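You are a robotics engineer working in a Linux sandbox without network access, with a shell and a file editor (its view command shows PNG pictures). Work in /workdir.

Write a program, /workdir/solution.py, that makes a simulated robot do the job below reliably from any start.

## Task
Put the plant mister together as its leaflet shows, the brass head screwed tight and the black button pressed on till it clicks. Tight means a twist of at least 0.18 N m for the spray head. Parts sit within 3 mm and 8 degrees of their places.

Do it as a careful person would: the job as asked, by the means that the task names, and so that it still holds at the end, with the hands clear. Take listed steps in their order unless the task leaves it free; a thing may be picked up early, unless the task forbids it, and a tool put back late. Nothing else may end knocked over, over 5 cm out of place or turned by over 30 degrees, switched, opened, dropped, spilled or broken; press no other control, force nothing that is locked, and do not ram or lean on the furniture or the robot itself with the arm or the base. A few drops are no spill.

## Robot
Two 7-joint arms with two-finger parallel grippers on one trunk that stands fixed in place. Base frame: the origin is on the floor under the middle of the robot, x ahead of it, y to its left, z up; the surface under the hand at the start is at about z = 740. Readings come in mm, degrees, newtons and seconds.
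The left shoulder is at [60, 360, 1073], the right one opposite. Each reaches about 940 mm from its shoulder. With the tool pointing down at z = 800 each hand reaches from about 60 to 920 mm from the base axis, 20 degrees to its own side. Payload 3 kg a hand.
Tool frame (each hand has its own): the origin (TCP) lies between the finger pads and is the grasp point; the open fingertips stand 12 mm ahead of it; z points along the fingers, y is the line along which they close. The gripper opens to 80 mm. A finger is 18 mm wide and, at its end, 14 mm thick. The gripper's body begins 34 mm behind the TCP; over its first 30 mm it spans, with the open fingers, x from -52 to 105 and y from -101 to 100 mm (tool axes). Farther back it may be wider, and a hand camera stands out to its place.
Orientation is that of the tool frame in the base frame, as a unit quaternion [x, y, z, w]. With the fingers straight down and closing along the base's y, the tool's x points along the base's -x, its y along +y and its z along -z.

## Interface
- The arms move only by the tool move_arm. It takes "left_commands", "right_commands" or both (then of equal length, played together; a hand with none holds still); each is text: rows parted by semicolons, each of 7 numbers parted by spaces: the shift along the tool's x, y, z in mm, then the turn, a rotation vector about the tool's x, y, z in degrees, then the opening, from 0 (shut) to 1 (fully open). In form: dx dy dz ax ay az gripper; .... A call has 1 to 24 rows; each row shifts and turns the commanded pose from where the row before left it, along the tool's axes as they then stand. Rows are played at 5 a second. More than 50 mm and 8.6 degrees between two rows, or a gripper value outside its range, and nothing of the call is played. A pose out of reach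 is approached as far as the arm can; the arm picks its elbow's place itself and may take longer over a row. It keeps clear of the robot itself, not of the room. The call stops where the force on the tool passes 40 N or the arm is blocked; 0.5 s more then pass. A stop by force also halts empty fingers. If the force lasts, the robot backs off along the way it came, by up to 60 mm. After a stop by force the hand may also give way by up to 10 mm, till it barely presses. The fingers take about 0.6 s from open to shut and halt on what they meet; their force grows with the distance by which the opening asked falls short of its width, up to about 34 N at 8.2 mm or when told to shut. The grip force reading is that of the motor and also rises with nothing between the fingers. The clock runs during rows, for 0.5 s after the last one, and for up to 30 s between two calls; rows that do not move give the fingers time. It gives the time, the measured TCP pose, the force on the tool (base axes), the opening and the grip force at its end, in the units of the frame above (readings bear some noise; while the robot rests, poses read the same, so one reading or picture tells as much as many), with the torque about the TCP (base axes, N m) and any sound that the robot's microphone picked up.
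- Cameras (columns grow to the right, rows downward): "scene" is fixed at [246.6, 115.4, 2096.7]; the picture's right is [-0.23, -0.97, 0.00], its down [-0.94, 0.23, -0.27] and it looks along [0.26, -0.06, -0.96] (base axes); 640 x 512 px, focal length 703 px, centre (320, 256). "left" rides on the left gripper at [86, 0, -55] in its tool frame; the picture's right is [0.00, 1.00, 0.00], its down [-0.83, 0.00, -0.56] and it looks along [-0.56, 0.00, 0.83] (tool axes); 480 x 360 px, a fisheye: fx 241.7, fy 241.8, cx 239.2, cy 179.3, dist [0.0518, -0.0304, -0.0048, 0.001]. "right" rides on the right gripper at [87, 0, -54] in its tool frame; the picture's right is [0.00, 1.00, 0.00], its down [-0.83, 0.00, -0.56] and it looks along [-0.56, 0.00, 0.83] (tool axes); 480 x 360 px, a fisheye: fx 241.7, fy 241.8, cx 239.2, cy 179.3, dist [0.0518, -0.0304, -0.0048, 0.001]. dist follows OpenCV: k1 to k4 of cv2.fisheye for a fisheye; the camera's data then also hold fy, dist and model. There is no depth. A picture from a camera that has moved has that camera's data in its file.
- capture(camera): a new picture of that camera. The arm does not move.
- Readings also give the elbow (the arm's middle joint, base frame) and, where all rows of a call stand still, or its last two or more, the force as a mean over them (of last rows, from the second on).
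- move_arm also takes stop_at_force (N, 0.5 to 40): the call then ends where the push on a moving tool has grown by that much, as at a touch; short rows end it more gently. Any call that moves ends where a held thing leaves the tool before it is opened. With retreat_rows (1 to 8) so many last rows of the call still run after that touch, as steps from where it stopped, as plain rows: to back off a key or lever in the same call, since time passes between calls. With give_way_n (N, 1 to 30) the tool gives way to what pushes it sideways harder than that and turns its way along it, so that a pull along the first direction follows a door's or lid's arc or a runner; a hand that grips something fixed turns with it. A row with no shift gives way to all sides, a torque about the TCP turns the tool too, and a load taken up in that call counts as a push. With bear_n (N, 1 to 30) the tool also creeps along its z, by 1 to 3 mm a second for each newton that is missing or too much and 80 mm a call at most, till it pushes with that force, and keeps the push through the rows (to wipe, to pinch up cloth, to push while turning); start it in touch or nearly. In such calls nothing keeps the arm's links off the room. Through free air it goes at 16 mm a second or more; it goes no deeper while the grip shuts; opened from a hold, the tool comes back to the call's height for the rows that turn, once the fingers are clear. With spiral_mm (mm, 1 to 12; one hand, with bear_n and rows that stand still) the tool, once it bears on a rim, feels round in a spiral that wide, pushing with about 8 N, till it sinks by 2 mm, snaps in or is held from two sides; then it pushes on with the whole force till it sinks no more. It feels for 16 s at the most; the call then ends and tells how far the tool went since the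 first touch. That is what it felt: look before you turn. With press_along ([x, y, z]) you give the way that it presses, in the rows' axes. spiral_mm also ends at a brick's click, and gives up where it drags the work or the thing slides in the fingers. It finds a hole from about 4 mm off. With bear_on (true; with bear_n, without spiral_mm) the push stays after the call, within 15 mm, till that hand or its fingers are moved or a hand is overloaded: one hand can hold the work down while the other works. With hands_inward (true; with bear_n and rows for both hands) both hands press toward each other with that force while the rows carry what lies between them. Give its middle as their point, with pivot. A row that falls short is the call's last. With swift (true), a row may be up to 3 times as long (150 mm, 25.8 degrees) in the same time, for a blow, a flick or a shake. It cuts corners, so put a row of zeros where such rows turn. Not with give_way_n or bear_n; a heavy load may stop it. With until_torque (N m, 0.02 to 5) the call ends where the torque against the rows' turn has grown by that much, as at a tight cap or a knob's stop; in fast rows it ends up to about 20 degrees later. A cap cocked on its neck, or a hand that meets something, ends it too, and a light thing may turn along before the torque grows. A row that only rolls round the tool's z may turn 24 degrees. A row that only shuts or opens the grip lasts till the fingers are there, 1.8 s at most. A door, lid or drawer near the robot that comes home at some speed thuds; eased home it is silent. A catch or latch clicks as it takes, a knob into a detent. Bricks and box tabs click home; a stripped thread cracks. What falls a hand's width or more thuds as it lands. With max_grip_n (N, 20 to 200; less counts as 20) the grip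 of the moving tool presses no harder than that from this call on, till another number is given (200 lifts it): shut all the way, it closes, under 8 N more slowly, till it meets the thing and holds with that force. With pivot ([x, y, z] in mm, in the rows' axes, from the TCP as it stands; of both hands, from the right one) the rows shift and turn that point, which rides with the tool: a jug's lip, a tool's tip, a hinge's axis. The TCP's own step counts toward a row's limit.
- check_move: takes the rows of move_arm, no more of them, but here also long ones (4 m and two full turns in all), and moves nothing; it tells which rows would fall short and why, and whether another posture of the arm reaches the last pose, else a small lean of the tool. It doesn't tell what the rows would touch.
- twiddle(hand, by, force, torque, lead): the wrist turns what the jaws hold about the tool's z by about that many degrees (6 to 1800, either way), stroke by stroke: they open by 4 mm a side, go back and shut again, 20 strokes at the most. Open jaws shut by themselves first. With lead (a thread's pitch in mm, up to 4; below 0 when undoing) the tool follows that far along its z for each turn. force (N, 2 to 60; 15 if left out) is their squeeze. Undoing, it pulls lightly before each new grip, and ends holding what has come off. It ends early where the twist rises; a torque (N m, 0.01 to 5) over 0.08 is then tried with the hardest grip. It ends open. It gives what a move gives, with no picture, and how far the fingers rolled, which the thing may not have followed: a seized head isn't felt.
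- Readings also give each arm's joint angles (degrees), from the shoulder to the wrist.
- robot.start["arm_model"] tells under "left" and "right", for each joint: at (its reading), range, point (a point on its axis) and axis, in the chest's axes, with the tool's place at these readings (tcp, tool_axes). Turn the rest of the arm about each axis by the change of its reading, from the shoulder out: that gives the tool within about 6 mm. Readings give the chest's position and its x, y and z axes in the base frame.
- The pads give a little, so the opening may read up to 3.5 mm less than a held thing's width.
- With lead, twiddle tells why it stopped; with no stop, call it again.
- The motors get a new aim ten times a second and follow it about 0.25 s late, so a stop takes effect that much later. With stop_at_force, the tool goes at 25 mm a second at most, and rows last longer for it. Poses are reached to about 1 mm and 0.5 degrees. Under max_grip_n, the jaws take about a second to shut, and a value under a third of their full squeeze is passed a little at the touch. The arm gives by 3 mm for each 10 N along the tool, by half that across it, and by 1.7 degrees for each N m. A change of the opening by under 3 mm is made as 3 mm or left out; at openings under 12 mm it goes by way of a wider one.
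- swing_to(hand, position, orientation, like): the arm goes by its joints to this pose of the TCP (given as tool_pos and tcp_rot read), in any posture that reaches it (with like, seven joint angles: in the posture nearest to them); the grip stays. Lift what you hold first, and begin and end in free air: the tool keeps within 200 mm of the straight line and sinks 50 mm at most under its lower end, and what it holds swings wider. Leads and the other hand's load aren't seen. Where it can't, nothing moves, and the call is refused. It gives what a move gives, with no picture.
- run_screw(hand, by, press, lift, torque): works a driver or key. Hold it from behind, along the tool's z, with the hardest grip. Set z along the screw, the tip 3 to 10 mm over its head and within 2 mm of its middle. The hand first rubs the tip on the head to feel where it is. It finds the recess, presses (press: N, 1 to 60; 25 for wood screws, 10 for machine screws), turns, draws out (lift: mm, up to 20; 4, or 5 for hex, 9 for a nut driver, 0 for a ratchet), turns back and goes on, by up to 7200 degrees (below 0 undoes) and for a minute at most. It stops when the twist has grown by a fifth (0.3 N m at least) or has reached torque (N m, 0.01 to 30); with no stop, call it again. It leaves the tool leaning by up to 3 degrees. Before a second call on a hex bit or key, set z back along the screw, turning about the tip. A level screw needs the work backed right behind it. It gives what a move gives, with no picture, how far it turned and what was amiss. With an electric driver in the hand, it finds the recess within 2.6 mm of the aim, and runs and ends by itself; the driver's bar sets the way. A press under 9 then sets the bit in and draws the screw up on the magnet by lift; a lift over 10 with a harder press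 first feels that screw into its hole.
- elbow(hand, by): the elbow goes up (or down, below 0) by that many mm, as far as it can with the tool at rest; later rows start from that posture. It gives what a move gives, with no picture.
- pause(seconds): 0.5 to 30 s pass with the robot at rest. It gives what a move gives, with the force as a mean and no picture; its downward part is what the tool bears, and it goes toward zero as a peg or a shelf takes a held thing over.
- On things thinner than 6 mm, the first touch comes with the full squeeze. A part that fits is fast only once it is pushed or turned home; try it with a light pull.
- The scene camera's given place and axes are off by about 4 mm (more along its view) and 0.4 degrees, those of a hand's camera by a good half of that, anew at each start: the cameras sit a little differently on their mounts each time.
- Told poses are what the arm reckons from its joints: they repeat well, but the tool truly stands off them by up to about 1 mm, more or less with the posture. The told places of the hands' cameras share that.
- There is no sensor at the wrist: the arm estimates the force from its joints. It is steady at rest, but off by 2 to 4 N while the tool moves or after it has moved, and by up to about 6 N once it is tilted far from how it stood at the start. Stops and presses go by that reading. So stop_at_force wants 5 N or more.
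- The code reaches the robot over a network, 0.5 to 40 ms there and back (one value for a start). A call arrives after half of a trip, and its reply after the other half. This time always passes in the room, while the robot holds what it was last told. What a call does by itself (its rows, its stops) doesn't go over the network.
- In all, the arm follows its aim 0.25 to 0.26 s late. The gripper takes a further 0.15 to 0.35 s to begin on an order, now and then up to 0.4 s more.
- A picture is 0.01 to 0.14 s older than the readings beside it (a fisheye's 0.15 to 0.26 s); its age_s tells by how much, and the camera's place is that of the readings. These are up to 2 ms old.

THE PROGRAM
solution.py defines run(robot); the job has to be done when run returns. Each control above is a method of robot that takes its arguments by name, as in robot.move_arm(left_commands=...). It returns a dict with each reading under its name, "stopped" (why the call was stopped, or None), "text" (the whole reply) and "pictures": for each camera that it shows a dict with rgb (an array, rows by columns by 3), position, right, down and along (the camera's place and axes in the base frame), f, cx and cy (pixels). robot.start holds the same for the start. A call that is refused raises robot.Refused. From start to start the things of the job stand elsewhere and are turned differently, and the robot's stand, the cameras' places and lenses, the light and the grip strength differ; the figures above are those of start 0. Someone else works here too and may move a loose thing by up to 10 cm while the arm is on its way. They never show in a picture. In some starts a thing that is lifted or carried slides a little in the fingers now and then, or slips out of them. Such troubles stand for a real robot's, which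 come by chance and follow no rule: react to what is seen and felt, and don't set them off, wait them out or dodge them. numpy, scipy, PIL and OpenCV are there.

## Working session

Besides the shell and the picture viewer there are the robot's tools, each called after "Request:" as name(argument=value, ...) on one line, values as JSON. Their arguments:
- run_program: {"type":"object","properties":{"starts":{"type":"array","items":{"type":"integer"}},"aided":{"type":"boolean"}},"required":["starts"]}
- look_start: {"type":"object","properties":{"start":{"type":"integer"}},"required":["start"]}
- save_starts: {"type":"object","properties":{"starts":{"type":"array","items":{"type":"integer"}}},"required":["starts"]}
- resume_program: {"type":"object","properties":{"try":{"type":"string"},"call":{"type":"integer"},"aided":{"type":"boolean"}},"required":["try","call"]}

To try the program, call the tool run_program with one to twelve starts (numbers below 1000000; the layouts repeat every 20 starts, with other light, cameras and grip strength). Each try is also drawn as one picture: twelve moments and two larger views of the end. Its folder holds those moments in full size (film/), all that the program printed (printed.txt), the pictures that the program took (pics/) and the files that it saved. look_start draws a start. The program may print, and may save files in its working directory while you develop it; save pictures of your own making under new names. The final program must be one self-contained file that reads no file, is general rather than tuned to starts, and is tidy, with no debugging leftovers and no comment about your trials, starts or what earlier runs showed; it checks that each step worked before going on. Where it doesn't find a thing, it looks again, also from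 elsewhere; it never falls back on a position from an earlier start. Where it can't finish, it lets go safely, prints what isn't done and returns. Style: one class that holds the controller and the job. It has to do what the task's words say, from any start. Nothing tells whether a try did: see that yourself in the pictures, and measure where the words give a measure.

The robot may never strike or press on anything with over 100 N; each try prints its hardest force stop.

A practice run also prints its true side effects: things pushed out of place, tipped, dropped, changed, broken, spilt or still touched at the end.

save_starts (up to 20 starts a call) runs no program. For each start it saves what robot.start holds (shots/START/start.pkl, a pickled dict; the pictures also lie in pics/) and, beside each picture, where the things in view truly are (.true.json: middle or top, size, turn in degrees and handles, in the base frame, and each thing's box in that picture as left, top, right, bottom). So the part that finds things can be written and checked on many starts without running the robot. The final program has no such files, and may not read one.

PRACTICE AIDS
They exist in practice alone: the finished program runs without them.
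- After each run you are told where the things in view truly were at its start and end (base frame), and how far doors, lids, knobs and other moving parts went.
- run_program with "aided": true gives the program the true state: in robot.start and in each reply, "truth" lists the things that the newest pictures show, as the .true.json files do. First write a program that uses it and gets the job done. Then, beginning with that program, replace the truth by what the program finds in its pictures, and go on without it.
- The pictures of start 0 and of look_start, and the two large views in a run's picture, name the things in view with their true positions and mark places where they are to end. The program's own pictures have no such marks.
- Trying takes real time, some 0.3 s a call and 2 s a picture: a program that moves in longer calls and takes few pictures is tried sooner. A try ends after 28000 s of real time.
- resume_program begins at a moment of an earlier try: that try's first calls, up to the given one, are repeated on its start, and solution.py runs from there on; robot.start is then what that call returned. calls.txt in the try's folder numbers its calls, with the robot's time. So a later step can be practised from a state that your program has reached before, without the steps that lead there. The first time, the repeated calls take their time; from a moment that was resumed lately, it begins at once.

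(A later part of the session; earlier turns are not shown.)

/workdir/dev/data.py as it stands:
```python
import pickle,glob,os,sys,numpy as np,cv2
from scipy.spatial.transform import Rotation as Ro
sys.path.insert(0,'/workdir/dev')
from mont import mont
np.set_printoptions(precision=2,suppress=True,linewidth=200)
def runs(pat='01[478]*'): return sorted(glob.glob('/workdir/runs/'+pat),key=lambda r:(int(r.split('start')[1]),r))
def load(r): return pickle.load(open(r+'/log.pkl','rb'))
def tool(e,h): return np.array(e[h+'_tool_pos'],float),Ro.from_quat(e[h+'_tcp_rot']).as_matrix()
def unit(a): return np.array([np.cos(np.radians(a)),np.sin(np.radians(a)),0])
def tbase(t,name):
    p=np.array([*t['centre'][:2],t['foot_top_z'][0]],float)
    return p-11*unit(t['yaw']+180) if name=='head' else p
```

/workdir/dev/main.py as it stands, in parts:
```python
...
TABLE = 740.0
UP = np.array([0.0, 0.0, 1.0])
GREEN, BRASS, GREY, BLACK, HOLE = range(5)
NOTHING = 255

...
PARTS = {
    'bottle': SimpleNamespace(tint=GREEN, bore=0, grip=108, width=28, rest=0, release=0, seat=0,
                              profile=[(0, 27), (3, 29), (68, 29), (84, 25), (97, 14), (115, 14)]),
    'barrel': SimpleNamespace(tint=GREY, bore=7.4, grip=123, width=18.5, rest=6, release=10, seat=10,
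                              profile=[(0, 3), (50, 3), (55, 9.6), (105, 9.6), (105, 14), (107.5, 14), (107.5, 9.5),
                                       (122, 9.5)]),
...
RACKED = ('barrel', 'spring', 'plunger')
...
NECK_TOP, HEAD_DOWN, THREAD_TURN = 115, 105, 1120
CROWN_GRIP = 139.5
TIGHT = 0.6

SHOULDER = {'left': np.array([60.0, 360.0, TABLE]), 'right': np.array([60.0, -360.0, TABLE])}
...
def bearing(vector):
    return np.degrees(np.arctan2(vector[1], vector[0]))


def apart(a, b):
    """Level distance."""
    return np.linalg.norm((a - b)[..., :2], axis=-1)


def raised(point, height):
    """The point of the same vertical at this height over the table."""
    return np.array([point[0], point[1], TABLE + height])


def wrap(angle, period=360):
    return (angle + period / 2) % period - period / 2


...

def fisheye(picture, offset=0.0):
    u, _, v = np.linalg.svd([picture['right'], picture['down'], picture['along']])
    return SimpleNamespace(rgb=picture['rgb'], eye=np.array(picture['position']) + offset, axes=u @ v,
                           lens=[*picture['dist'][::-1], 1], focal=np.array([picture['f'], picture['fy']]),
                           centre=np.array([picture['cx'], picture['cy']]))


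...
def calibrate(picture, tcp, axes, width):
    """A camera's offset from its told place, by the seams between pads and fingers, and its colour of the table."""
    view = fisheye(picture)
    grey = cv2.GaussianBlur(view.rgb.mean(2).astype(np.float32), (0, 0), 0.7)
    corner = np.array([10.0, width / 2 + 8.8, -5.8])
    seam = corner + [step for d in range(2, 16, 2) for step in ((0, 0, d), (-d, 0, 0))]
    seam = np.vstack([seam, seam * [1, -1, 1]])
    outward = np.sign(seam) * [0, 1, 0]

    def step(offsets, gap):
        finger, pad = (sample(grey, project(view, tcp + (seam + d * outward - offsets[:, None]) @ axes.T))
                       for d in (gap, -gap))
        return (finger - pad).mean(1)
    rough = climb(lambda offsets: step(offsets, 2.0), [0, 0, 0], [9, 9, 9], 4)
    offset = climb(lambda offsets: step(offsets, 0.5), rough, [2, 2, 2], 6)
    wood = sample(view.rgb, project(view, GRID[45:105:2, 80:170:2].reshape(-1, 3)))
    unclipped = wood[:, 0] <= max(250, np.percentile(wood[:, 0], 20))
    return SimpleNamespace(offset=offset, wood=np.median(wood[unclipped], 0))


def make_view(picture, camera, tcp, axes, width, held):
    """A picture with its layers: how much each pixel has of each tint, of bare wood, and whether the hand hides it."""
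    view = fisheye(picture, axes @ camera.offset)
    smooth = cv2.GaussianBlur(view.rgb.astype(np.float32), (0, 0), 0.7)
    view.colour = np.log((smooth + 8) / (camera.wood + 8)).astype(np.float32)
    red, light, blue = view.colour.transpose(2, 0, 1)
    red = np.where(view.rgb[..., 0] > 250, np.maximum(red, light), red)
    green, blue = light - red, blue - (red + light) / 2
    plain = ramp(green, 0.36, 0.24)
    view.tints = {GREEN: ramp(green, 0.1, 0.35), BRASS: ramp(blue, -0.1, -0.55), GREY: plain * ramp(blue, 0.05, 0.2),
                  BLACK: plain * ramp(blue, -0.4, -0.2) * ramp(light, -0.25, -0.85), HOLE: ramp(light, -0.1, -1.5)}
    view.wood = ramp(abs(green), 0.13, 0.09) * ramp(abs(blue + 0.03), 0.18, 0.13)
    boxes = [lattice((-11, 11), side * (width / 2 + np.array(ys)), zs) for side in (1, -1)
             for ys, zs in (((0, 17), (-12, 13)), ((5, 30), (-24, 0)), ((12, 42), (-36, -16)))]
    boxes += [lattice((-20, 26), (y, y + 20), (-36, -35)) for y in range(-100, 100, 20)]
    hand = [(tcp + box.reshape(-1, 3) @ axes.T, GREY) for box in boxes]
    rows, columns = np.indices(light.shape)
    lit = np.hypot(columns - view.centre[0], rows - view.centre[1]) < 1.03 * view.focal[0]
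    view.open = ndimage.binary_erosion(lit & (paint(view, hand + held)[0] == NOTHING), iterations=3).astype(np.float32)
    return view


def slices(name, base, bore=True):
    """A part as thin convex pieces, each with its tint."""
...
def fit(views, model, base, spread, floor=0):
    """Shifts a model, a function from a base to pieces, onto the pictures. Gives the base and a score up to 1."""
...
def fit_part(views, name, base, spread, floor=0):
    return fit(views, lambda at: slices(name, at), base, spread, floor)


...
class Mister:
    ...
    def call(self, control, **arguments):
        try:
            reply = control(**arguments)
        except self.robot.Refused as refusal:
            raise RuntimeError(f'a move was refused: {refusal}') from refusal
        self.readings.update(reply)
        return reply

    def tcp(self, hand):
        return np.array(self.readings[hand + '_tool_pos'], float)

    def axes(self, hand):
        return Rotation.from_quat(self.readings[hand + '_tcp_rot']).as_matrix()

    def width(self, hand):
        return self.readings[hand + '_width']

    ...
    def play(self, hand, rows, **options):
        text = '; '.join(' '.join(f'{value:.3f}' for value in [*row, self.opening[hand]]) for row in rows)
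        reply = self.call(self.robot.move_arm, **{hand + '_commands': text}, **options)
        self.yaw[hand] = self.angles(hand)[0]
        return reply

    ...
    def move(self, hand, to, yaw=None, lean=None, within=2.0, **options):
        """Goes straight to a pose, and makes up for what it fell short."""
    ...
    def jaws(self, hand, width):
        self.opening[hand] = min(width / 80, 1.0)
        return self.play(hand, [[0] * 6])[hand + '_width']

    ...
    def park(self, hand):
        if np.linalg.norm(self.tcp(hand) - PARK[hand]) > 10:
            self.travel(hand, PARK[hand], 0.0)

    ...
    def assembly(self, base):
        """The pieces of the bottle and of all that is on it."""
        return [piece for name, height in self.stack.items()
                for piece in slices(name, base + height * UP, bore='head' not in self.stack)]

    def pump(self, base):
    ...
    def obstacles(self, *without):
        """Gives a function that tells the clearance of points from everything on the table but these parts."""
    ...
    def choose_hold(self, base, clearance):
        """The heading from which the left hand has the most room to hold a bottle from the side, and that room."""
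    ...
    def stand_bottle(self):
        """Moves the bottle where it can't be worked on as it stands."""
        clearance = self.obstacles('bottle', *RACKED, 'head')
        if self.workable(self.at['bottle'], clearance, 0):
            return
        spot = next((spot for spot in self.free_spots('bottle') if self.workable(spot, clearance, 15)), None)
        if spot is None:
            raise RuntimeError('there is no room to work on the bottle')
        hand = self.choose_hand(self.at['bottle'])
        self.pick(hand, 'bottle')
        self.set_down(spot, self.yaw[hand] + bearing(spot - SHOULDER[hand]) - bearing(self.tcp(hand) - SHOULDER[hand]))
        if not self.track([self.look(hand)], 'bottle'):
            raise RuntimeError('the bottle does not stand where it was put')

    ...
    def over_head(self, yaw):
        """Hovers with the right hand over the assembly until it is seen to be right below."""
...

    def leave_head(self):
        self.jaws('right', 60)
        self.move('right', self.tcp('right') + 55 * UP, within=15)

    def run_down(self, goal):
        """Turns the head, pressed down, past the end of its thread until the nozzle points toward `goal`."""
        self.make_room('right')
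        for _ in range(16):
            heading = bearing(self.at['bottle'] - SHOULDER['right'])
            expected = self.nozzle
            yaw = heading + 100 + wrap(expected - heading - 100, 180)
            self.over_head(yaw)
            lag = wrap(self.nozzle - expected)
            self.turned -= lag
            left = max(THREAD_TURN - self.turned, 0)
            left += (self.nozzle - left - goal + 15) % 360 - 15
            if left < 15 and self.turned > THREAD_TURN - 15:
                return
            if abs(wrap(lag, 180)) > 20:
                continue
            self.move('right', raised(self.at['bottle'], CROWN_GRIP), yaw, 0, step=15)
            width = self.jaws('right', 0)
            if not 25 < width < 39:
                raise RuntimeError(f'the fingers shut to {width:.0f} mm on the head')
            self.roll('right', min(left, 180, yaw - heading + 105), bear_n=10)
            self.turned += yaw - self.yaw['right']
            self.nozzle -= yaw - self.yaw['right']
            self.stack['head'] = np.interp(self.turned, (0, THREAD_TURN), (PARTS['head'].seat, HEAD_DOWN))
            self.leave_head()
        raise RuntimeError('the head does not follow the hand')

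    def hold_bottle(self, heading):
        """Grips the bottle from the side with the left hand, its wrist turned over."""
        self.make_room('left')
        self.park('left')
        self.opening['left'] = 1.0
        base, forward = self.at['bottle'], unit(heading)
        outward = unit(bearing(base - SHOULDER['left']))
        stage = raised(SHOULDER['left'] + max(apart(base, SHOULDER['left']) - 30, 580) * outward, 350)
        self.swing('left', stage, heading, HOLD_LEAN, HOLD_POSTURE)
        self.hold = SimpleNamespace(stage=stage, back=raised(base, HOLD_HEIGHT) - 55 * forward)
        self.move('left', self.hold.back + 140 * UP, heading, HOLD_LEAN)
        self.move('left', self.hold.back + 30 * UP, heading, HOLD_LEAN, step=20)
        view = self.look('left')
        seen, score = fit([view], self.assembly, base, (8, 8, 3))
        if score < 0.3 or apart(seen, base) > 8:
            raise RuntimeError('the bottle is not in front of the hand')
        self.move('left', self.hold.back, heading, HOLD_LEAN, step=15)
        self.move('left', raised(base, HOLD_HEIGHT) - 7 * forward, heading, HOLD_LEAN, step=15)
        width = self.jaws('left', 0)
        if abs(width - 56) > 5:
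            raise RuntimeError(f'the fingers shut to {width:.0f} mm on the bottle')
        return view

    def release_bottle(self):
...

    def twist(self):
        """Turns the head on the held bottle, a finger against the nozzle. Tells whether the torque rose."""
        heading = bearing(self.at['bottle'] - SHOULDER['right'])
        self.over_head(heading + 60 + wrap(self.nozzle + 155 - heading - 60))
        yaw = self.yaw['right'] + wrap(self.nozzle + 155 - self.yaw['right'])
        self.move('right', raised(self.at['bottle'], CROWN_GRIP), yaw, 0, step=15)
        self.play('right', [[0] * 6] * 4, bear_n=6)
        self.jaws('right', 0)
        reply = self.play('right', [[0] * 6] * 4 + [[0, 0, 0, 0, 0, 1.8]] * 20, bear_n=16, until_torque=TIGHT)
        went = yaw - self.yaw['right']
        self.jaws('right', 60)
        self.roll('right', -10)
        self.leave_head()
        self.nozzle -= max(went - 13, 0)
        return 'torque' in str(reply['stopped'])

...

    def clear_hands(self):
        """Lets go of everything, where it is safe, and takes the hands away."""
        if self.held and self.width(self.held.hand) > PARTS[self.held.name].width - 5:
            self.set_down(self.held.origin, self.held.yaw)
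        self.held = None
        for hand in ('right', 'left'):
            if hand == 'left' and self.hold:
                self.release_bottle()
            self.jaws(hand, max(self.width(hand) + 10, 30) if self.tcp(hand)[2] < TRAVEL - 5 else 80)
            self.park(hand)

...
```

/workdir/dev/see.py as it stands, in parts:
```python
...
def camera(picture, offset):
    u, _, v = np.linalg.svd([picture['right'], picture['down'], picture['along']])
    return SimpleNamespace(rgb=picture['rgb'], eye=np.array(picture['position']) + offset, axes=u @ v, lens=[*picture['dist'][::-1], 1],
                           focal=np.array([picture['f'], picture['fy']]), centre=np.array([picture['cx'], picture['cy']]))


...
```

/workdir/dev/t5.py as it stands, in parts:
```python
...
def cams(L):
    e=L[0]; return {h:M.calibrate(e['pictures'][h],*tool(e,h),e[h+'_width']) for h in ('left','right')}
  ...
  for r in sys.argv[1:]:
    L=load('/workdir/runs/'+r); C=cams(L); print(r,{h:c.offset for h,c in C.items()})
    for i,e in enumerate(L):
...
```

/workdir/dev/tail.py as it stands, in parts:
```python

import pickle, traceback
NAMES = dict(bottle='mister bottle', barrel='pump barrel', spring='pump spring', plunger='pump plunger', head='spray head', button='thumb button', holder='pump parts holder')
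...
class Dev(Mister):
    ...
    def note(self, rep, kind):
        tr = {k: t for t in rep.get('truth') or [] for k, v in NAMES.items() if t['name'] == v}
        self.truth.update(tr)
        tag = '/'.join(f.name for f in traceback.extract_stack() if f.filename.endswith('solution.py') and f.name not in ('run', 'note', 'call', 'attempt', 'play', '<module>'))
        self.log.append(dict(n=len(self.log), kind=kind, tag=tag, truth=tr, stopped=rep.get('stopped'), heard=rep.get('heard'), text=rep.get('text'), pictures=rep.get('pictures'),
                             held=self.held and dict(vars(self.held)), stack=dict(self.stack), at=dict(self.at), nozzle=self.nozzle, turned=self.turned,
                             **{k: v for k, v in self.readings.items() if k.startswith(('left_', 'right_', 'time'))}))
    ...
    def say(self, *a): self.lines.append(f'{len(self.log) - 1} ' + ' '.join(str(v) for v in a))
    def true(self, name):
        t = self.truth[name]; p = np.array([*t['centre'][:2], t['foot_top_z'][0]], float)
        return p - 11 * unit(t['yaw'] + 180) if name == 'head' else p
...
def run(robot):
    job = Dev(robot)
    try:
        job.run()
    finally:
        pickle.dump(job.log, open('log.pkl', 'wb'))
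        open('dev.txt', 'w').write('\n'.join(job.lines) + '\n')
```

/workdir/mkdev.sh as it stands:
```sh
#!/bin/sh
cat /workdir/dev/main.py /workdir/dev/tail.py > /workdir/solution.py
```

```bash
cd /workdir
python - <<'E'
import re
s=open('dev/main.py').read()
s=s.replace('''def fisheye(picture, offset=0.0):
    u, _, v = np.linalg.svd([picture['right'], picture['down'], picture['along']])
    return SimpleNamespace(rgb=picture['rgb'], eye=np.array(picture['position']) + offset, axes=u @ v,
''','''def fisheye(picture, eye):
    u, _, v = np.linalg.svd([picture['right'], picture['down'], picture['along']])
    return SimpleNamespace(rgb=picture['rgb'], eye=np.array(eye), axes=u @ v,
''')
s=s.replace('''    """A camera's offset from its told place, by the seams between pads and fingers, and its colour of the table."""
    view = fisheye(picture)
''','''    """A camera's place on its hand, by the seams between pads and fingers, and its colour of the table."""
    view = fisheye(picture, picture['position'])
''')
s=s.replace("SimpleNamespace(offset=offset, wood=","SimpleNamespace(mount=axes.T @ (view.eye - tcp) + offset, wood=")
s=s.replace("view = fisheye(picture, axes @ camera.offset)","view = fisheye(picture, tcp + axes @ camera.mount)")
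open('dev/main.py','w').write(s)
s=open('dev/t5.py').read().replace('c.offset','c.mount'); open('dev/t5.py','w').write(s)
E
python dev/t5.py 022_start0 022_start8 | cut -c1-110
cat > /tmp/exp.py <<'E'

def run(robot):
    job = Dev.__new__(Dev); job.robot = robot; job.readings = dict(robot.start); job.log = []; job.truth = {}; job.lines = []
    job.opening = dict(left=0, right=.75); job.yaw = dict(left=0, right=113); job.held = None; job.stack = {}; job.at = {}; job.nozzle = job.turned = 0
    job.call(robot.capture, camera='right')
    base = job.true('head'); noz = job.truth['head']['yaw'] + 180
    yaw = job.yaw['right'] + wrap(noz + 150 - job.yaw['right'])
    job.move('right', raised(base, 160), yaw, 0, within=.6)
    job.move('right', raised(base, CROWN_GRIP), yaw, 0, step=15)
    def show(tag):
        r = job.readings; ax = job.true('bottle')
        M = {h: r[h + '_moment'][2] + np.cross(job.tcp(h) - ax, r[h + '_force'])[2] / 1000 for h in SHOULDER}
        print(tag, 'z', job.tcp('right')[2], 'w', job.width('right'), 'yaw', round(job.yaw['right'], 1), 'F', r['right_force'], 'L', r['left_moment'][2], round(M['left'], 2), 'R', round(M['right'], 2), 'head', job.truth['head']['yaw'], 'bottle', job.truth['bottle']['yaw'], r['stopped'] or '')
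    show('down')
    job.play('right', [[0] * 6] * 4, bear_n=6); show('bear')
    job.opening['right'] = 0; job.play('right', [[0] * 6] * 7, max_grip_n=21); show('shut')
    job.play('right', [[0, 0, 3, 0, 0, 0], [0] * 6, [0] * 6]); show('press')
    for i in range(16):
        job.play('right', [[0, 0, 0, 0, 0, 3]] + [[0] * 6] * 3); show(i)
        if job.readings['right_moment'][2] > 1.1: break
    job.call(robot.capture, camera='right')
    job.jaws('right', 60); show('open')
E
cat dev/main.py dev/tail.py /tmp/exp.py > solution.py
```

```text
022_start0 {'left': array([ 87.13,   1.04, -57.61]), 'right': array([ 86.1 ,   1.92, -60.6 ])}
114 [0.4  0.27]0.72 [-0.48 -0.34]0.43 [0.41 0.33]0.88 [1.34 0.7 ]0.80 [-0.07 -0.01]0.85 hd [ 0.56 -0.04] pl [0
125 [-0.77 -0.49]0.69 [-1.59 -0.98]0.44 [-0.56 -0.37]0.88 [ 0.02 -0.35]0.74 [-1.15 -0.41]0.82 hd [-0.73 -0.37]
136 [-0.35  0.13]0.75 [-1.25 -0.22]0.43 [-0.31  0.13]0.89 [0.65 0.21]0.79 [-0.91  0.06]0.85 hd [-0.2   0.03] p
147 [-0.59 -0.08]0.67 [-1.37 -0.66]0.42 [-0.45 -0.04]0.84 [ 0.58 -0.24]0.74 [-0.8   0.04]0.78 hd [-0.62  1.05]
158 [-0.14  0.32]0.73 [-0.92 -0.49]0.41 [-0.17  0.45]0.91 [0.39 0.63]0.86 [-0.57  0.16]0.86 hd [0.66 0.61] pl 
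169 [ 0.34 -0.3 ]0.71 [-0.65 -0.52]0.43 [ 0.53 -0.24]0.88 [ 1.09 -0.38]0.85 [ 0.16 -0.22]0.80 hd [1.33 0.08] p
180 [-0.05  0.15]0.75 [-0.77 -0.02]0.42 [0.09 0.21]0.91 [0.94 0.2 ]0.89 [-0.46  0.15]0.86 hd [0.72 0.38] pl [ 
191 [ 0.71 -0.12]0.67 [-0.33 -0.43]0.40 [ 0.85 -0.  ]0.84 [1.12 0.  ]0.87 [ 0.46 -0.16]0.76 hd [0.22 0.33] pl 
199 [0.25 0.56]0.69 [-0.48  0.24]0.40 [0.36 0.61]0.86 [0.78 0.9 ]0.90 [-0.09  0.33]0.81 hd [0.25 0.87] pl [0.6
216 [ 0.53 -0.22]0.68 [-0.54  0.16]0.41 [ 1.19 -0.17]0.78 [ 1.81 -0.37]0.86 [ 0.61 -0.22]0.71 hd [ 0.8  -0.68]
254 [ 0.4  -0.07]0.64 [-0.95 -0.05]0.39 [ 0.6  -0.07]0.87 [0.8  0.07]0.93 [ 0.28 -0.24]0.79 hd [ 0.51 -0.09] p
265 [0.43 0.32]0.75 [-0.3   0.48]0.43 [0.65 0.38]0.93 [1.1  0.44]0.90 [0.24 0.35]0.85 hd [0.07 1.26] pl [-0.32
275 [0.1  0.68]0.68 [-0.82  0.01]0.39 [0.23 0.7 ]0.86 [0.59 0.88]0.91 [-0.23  0.47]0.79 hd [-0.39  0.03] pl [-
290 [0.49 0.76]0.63 [-0.77  0.83]0.32 [0.95 0.77]0.83 [0.81 0.76]0.88 [ 0.31 -0.02]0.65 hd [-0.82  0.62] pl [-
022_start8 {'left': array([ 85.9 ,  -0.21, -55.64]), 'right': array([ 88.55,  -1.44, -52.91])}
115 [-0.59 -0.82]0.75 [-1.84 -0.9 ]0.41 [-0.4  -0.85]0.92 [ 0.86 -0.78]0.78 [-0.84 -0.86]0.86 hd [-0.52  0.28]
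126 [ 0.02 -0.28]0.65 [-1.35 -0.41]0.41 [ 0.45 -0.14]0.83 [1.43 0.01]0.78 [-0.22 -0.35]0.78 hd [ 0.02 -0.12] p
137 [-1.39 -0.45]0.72 [-2.78 -0.71]0.40 [-1.27 -0.39]0.92 [-0.26 -0.12]0.80 [-1.62 -0.68]0.86 hd [-0.35  0.29]
148 [-0.94 -0.03]0.64 [-2.48 -0.48]0.41 [-0.52  0.01]0.83 [0.07 0.31]0.83 [-1.01 -0.31]0.77 hd [0.51 0.11] pl 
159 [-0.35 -0.19]0.72 [-1.52 -0.67]0.40 [-0.3  -0.08]0.93 [0.03 0.18]0.88 [-0.5  -0.53]0.87 hd [ 0.08 -0.36] p
170 [-0.3  -0.13]0.68 [-1.28  0.01]0.42 [-0.05 -0.08]0.87 [ 0.21 -0.13]0.90 [-0.17 -0.14]0.78 hd [0.04 0.08] p
181 [-0.22  0.15]0.72 [-1.5  -0.41]0.40 [-0.01  0.23]0.93 [0.56 0.46]0.95 [-0.44 -0.2 ]0.87 hd [0.42 0.05] pl 
191 [-0.72 -0.79]0.66 [-1.68 -1.12]0.39 [-0.61 -0.77]0.90 [-0.7  -0.78]0.95 [-0.5  -0.84]0.79 hd [-0.07 -1.07]
208 [ 0.06 -0.33]0.68 [-1.42 -0.6 ]0.38 [ 0.27 -0.22]0.84 [ 0.32 -0.01]0.93 [ 0.25 -0.34]0.74 hd [0.3  0.52] p
```

Request:
resume_program(try="022_start0", call=216, aided=true)

```text
start 0: the program ran to its end; ended at 320 s after 22 calls; force stops 0; side effects: mister bottle is still touched; picture: runs/023_start0/film.png
truly, at the start (base frame, mm): mister bottle middle [594.0, -36.0, 797.0], turned 178.0 degrees; pump barrel middle [649.0, 225.0, 807.0], turned -63.0 degrees; pump spring middle [669.0, 180.0, 788.0], turned -63.0 degrees; pump plunger middle [692.0, 136.0, 793.0], turned -63.0 degrees; spray head middle [522.0, -145.0, 756.0], turned 89.0 degrees; thumb button middle [753.0, 20.0, 748.0], turned -58.0 degrees; corner post middle [487.0, -310.0, 819.0], turned 0.0 degrees; corner post middle [487.0, -360.0, 819.0], turned -90.0 degrees; corner post middle [487.0, -410.0, 819.0], turned -90.0 degrees; clear pane middle [637.0, -319.0, 803.0], turned 0.0 degrees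; clear pane middle [637.0, -363.0, 803.0], turned 0.0 degrees; corner post middle [487.0, -460.0, 819.0], turned 180.0 degrees; post holder middle [487.0, -385.0, 753.0], turned -90.0 degrees; clear pane middle [637.0, -407.0, 803.0], turned 0.0 degrees; clear pane middle [637.0, -451.0, 803.0], turned 0.0 degrees; pane holder middle [637.0, -385.0, 753.0], turned -90.0 degrees
truly, at the end (base frame, mm): mister bottle middle [591.0, 6.0, 798.0], turned -56.0 degrees; pump barrel middle [591.0, 5.0, 811.0], turned 50.0 degrees; pump spring middle [591.0, 4.0, 834.0], turned 41.0 degrees; pump plunger middle [590.0, 4.0, 881.0], turned 23.0 degrees; spray head middle [598.0, -3.0, 861.0], turned 134.0 degrees; thumb button middle [753.0, 20.0, 748.0], turned -58.0 degrees; pump parts holder middle [670.0, 180.0, 761.0], turned -63.0 degrees; mister leaflet middle [897.0, 98.0, 873.0], turned -92.0 degrees; clear pane middle [637.0, -319.0, 803.0], turned 0.0 degrees; corner post middle [487.0, -310.0, 819.0], turned 0.0 degrees; clear pane middle [637.0, -363.0, 803.0], turned 0.0 degrees; corner post middle [487.0, -360.0, 819.0], turned -90.0 degrees; pane holder middle [637.0, -385.0, 753.0], turned -90.0 degrees; post holder middle [487.0, -385.0, 753.0], turned -90.0 degrees; clear pane middle [637.0, -407.0, 803.0], turned 0.0 degrees; corner post middle [487.0, -410.0, 819.0], turned -90.0 degrees
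down z 880.6 w 59.7 yaw 107.7 F [-1.2, -0.1, -1.0] L -0.15 -0.16 R 0.32 head 138.0 bottle -57.0 
bear z 877.1 w 59.7 yaw 107.7 F [-0.9, -0.6, 7.2] L -0.18 -0.2 R 0.21 head 138.0 bottle -57.0 
shut z 877.2 w 31.6 yaw 107.8 F [-3.8, 0.0, 7.5] L -0.17 -0.21 R 0.09 head 138.0 bottle -57.0 
press z 877.3 w 31.6 yaw 107.8 F [-5.7, -2.2, 13.4] L -0.32 -0.37 R 0.12 head 138.0 bottle -57.0 
0 z 877.3 w 31.6 yaw 105.3 F [-5.5, -2.2, 12.8] L -0.47 -0.53 R 0.3 head 138.0 bottle -57.0 
1 z 877.3 w 31.6 yaw 102.2 F [-5.1, -3.1, 13.0] L -0.45 -0.51 R 0.43 head 136.0 bottle -57.0 
2 z 877.3 w 31.9 yaw 99.3 F [-4.2, -3.3, 13.2] L -0.44 -0.5 R 0.36 head 136.0 bottle -57.0 
3 z 877.3 w 31.9 yaw 96.5 F [-3.1, -2.0, 12.5] L -0.45 -0.5 R 0.33 head 136.0 bottle -57.0 
4 z 877.4 w 32.2 yaw 93.0 F [-6.2, -1.5, 12.9] L -0.32 -0.38 R 0.41 head 136.0 bottle -57.0 
5 z 877.4 w 32.2 yaw 90.2 F [-5.5, -1.8, 13.1] L -0.28 -0.33 R 0.35 head 136.0 bottle -57.0 
6 z 877.3 w 32.2 yaw 87.2 F [-3.9, -1.8, 13.8] L -0.21 -0.26 R 0.3 head 136.0 bottle -57.0 
7 z 877.2 w 31.9 yaw 84.0 F [-5.0, -0.8, 12.6] L -0.36 -0.41 R 0.21 head 136.0 bottle -57.0 
8 z 877.2 w 31.9 yaw 80.9 F [-3.8, 0.2, 13.2] L -0.31 -0.37 R 0.2 head 136.0 bottle -57.0 
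9 z 877.3 w 31.9 yaw 78.4 F [-2.8, 0.6, 11.0] L -0.62 -0.68 R 0.47 head 136.0 bottle -57.0 
10 z 877.3 w 31.9 yaw 76.0 F [-2.2, 0.1, 11.3] L -0.6 -0.65 R 0.73 head 135.0 bottle -57.0 
11 z 877.3 w 31.9 yaw 73.3 F [-3.1, 0.1, 11.8] L -0.87 -0.93 R 0.82 head 134.0 bottle -57.0 
12 z 877.4 w 31.9 yaw 70.5 F [-3.8, 0.1, 12.3] L -1.05 -1.11 R 1.12 head 132.0 bottle -58.0 
open z 878.0 w 60.6 yaw 71.8 F [1.7, -1.2, -1.5] L -0.1 -0.13 R 0.22 head 134.0 bottle -56.0
```

```bash
cd /workdir
python - <<'E'
s=open('dev/main.py').read()
a=s.index("    def twist(self):"); b=s.index("    def clear_hands(self):")
s=s[:a]+'''    def torque(self):
        """The twist between the two hands, by the mean of their readings."""
        return (self.readings['right_moment'][2] - self.readings['left_moment'][2]) / 2

    def twist(self):
        """Turns the head on the held bottle till it is tight; where the pads slip, a finger pushes the nozzle."""
        heading = bearing(self.at['bottle'] - SHOULDER['right'])
        self.over_head(heading + 60 + wrap(self.nozzle + 138 - heading - 60))
        yaw = self.yaw['right'] + wrap(self.nozzle + 138 - self.yaw['right'])
        self.move('right', raised(self.at['bottle'], CROWN_GRIP), yaw, 0, step=15)
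        self.play('right', [STILL] * 4, bear_n=6)
        slack = self.torque()
        self.grip_head()
        self.play('right', [[0, 0, 3, 0, 0, 0]])
        twist = 0.0
        while twist < TIGHT and self.yaw['right'] > yaw - 36:
            if self.play('right', [[0, 0, 0, 0, 0, 3], STILL, STILL])['stopped']:
                break
            twist = self.torque() - slack
        self.nozzle -= max(yaw - self.yaw['right'] - 14, 0)
        self.leave_head()
        return twist

    def screw(self):
        heading, _ = self.choose_hold(self.at['bottle'], self.obstacles('bottle'))
        self.run_down(heading + 55)
        height = self.hold_bottle(heading)
        twist = self.twist()
        self.park('right')
        self.release_bottle()
        if twist < TIGHT or height > HEAD_DOWN + 2.5:
            self.turned = THREAD_TURN - 180
            raise RuntimeError(f'the head is {height - HEAD_DOWN:.0f} mm over its seat and took {twist:.2f} N m')

'''+s[b:]
s=s.replace('''            width = self.jaws('right', 0)
            if not 25 < width < 39:
                raise RuntimeError(f'the fingers shut to {width:.0f} mm on the head')
''','''            self.grip_head()
''')
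s=s.replace('''    def leave_head(self):
''','''    def grip_head(self):
        width = self.jaws('right', 0)
        if not 25 < width < 39:
            raise RuntimeError(f'the fingers shut to {width:.0f} mm on the head')

    def leave_head(self):
''')
s=s.replace('''"""Grips the bottle from the side with the left hand, its wrist turned over."""''','''"""Grips the bottle from the side with the left hand, its wrist turned over. Gives the head's height."""''')
s=s.replace('''on the bottle')
        return view
''','''on the bottle')
        return fit_part([view], 'head', seen + HEAD_DOWN * UP, (1, 1, 10))[0][2] - seen[2]
''')
s=s.replace("seen, score = fit([view], self.assembly, base, (8, 8, 3))","seen, score = fit([view], self.assembly, base, (8, 8, 3))")
s=s.replace("TIGHT = 0.6","TIGHT = 0.55").replace("[[0] * 6]","[STILL]").replace("UP = np.array([0.0, 0.0, 1.0])\n","UP = np.array([0.0, 0.0, 1.0])\nSTILL = [0] * 6\n")
open('dev/main.py','w').write(s)
E
cat > dev/t9.py <<'E'
from t5 import *
for r in sys.argv[1:]:
    L=load('/workdir/runs/'+r); C=cams(L)
    for i,e in enumerate(L):
        if e['kind']=='capture' and 'hold_bottle' in e['tag']:
            v,h,t,R=view(L,i,C); tb=tbase(e['truth']['bottle'],'bottle'); st=e['stack']; out=[]
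            for hh in (105,112):
              for names in (list(st),['bottle','plunger'],['bottle']):
                model=lambda b:[p for n in names for p in M.slices(n,b+(hh if n=='head' else st[n])*M.UP,False)]
                b,s=M.fit([v],model,e['at']['bottle'],(8,8,3)); hb,hs=M.fit_part([v],'head',b+105*M.UP,(1,1,10)); out.append(f"{(b-tb).round(1)}{s:.2f} h{hb[2]-b[2]:.1f}/{hb[2]-740:.1f}")
            print(r,i,*out[:4])
E
cd dev; python t9.py 022_start0 022_start8 021_start0 021_start8
```

```text
022_start0 207 [ 0.8 -3.8  0.5]0.44 h106.9/107.4 [ 0.3 -3.3  0.6]0.56 h106.6/107.2 [ 0.8 -3.8  0.5]0.57 h106.6/107.2 [ 0.7 -4.2  0.3]0.33 h106.7/107.0
022_start0 282 [ 0.3 -2.8  1.3]0.40 h106.0/107.2 [ 0.1 -2.7  0.8]0.57 h106.5/107.3 [ 0.2 -2.   1. ]0.52 h106.2/107.2 [ 2.2 -8.5 -2.1]0.29 h110.1/108.0
022_start8 199 [ 1.5 -1.6  1.1]0.42 h105.4/106.4 [ 1.3 -1.7  1. ]0.58 h105.4/106.4 [ 1.7 -1.4  0.8]0.58 h105.3/106.2 [ 4.6 -6.  -3. ]0.29 h110.2/107.2
```

```bash
cd /workdir && python - <<'E'
s=open('dev/main.py').read()
s=s.replace('''        """The pieces of the bottle and of all that is on it."""
        return [piece for name, height in self.stack.items()
                for piece in slices(name, base + height * UP, bore='head' not in self.stack)]
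''','''        """The pieces of the bottle and of all that shows on it."""
        cover = self.stack['head'] + PARTS['head'].profile[-1][0] if 'head' in self.stack else NECK_TOP
        return [(points, tint) for name, height in self.stack.items()
                for points, tint in slices(name, base + height * UP, bore='head' not in self.stack)
                if name not in RACKED or points[-1, 2] > base[2] + cover]
''')
s=s.replace("height > HEAD_DOWN + 2.5","height > HEAD_DOWN + 3.5")
open('dev/main.py','w').write(s)
s=open('dev/tail.py').read()
s=s.replace('''held=self.held and dict(vars(self.held)), stack''','''state={k: copy.copy(v) for k, v in vars(self).items() if k not in ('robot', 'log', 'truth', 'lines', 'readings')},
                             held=self.held and dict(vars(self.held)), stack''').replace("import pickle, traceback","import pickle, traceback, copy")
a=s.index("    def twist(self):"); b=s.index("def run(robot):")
s=s[:a]+'''    def hold_bottle(self, heading):
        h = super().hold_bottle(heading); self.say('hold', round(heading), 'height', round(h, 1), 'w', self.width('left')); return h
    def twist(self):
        n = len(self.log); r = super().twist()
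        if self.truth:
            rel = [(e['truth']['head']['yaw'] - e['truth']['bottle']['yaw']) % 360 for e in self.log[n:] if 'head' in e['truth'] and 'bottle' in e['truth']]
            self.say('twist', round(r, 2), 'calls', len(self.log) - n, 'head went', wrap(rel[0] - rel[-1]), 'grip', max(e['right_gripper_force'] for e in self.log[n:]), 'h', self.true('head')[2] - TABLE)
        return r
    def verdict(self):
        if not self.truth: return
        b = self.true('bottle')
        self.say('END', {k: (round(apart(self.true(k), b), 1), self.true(k)[2] - TABLE, self.truth[k]['tilt']) for k in PARTS})

'''+s[b:]
s=s.replace("        job.run()\n","        job.run()\n        job.verdict()\n")
open('dev/tail.py','w').write(s)
E
./mkdev.sh
```

```text
(no output)
```

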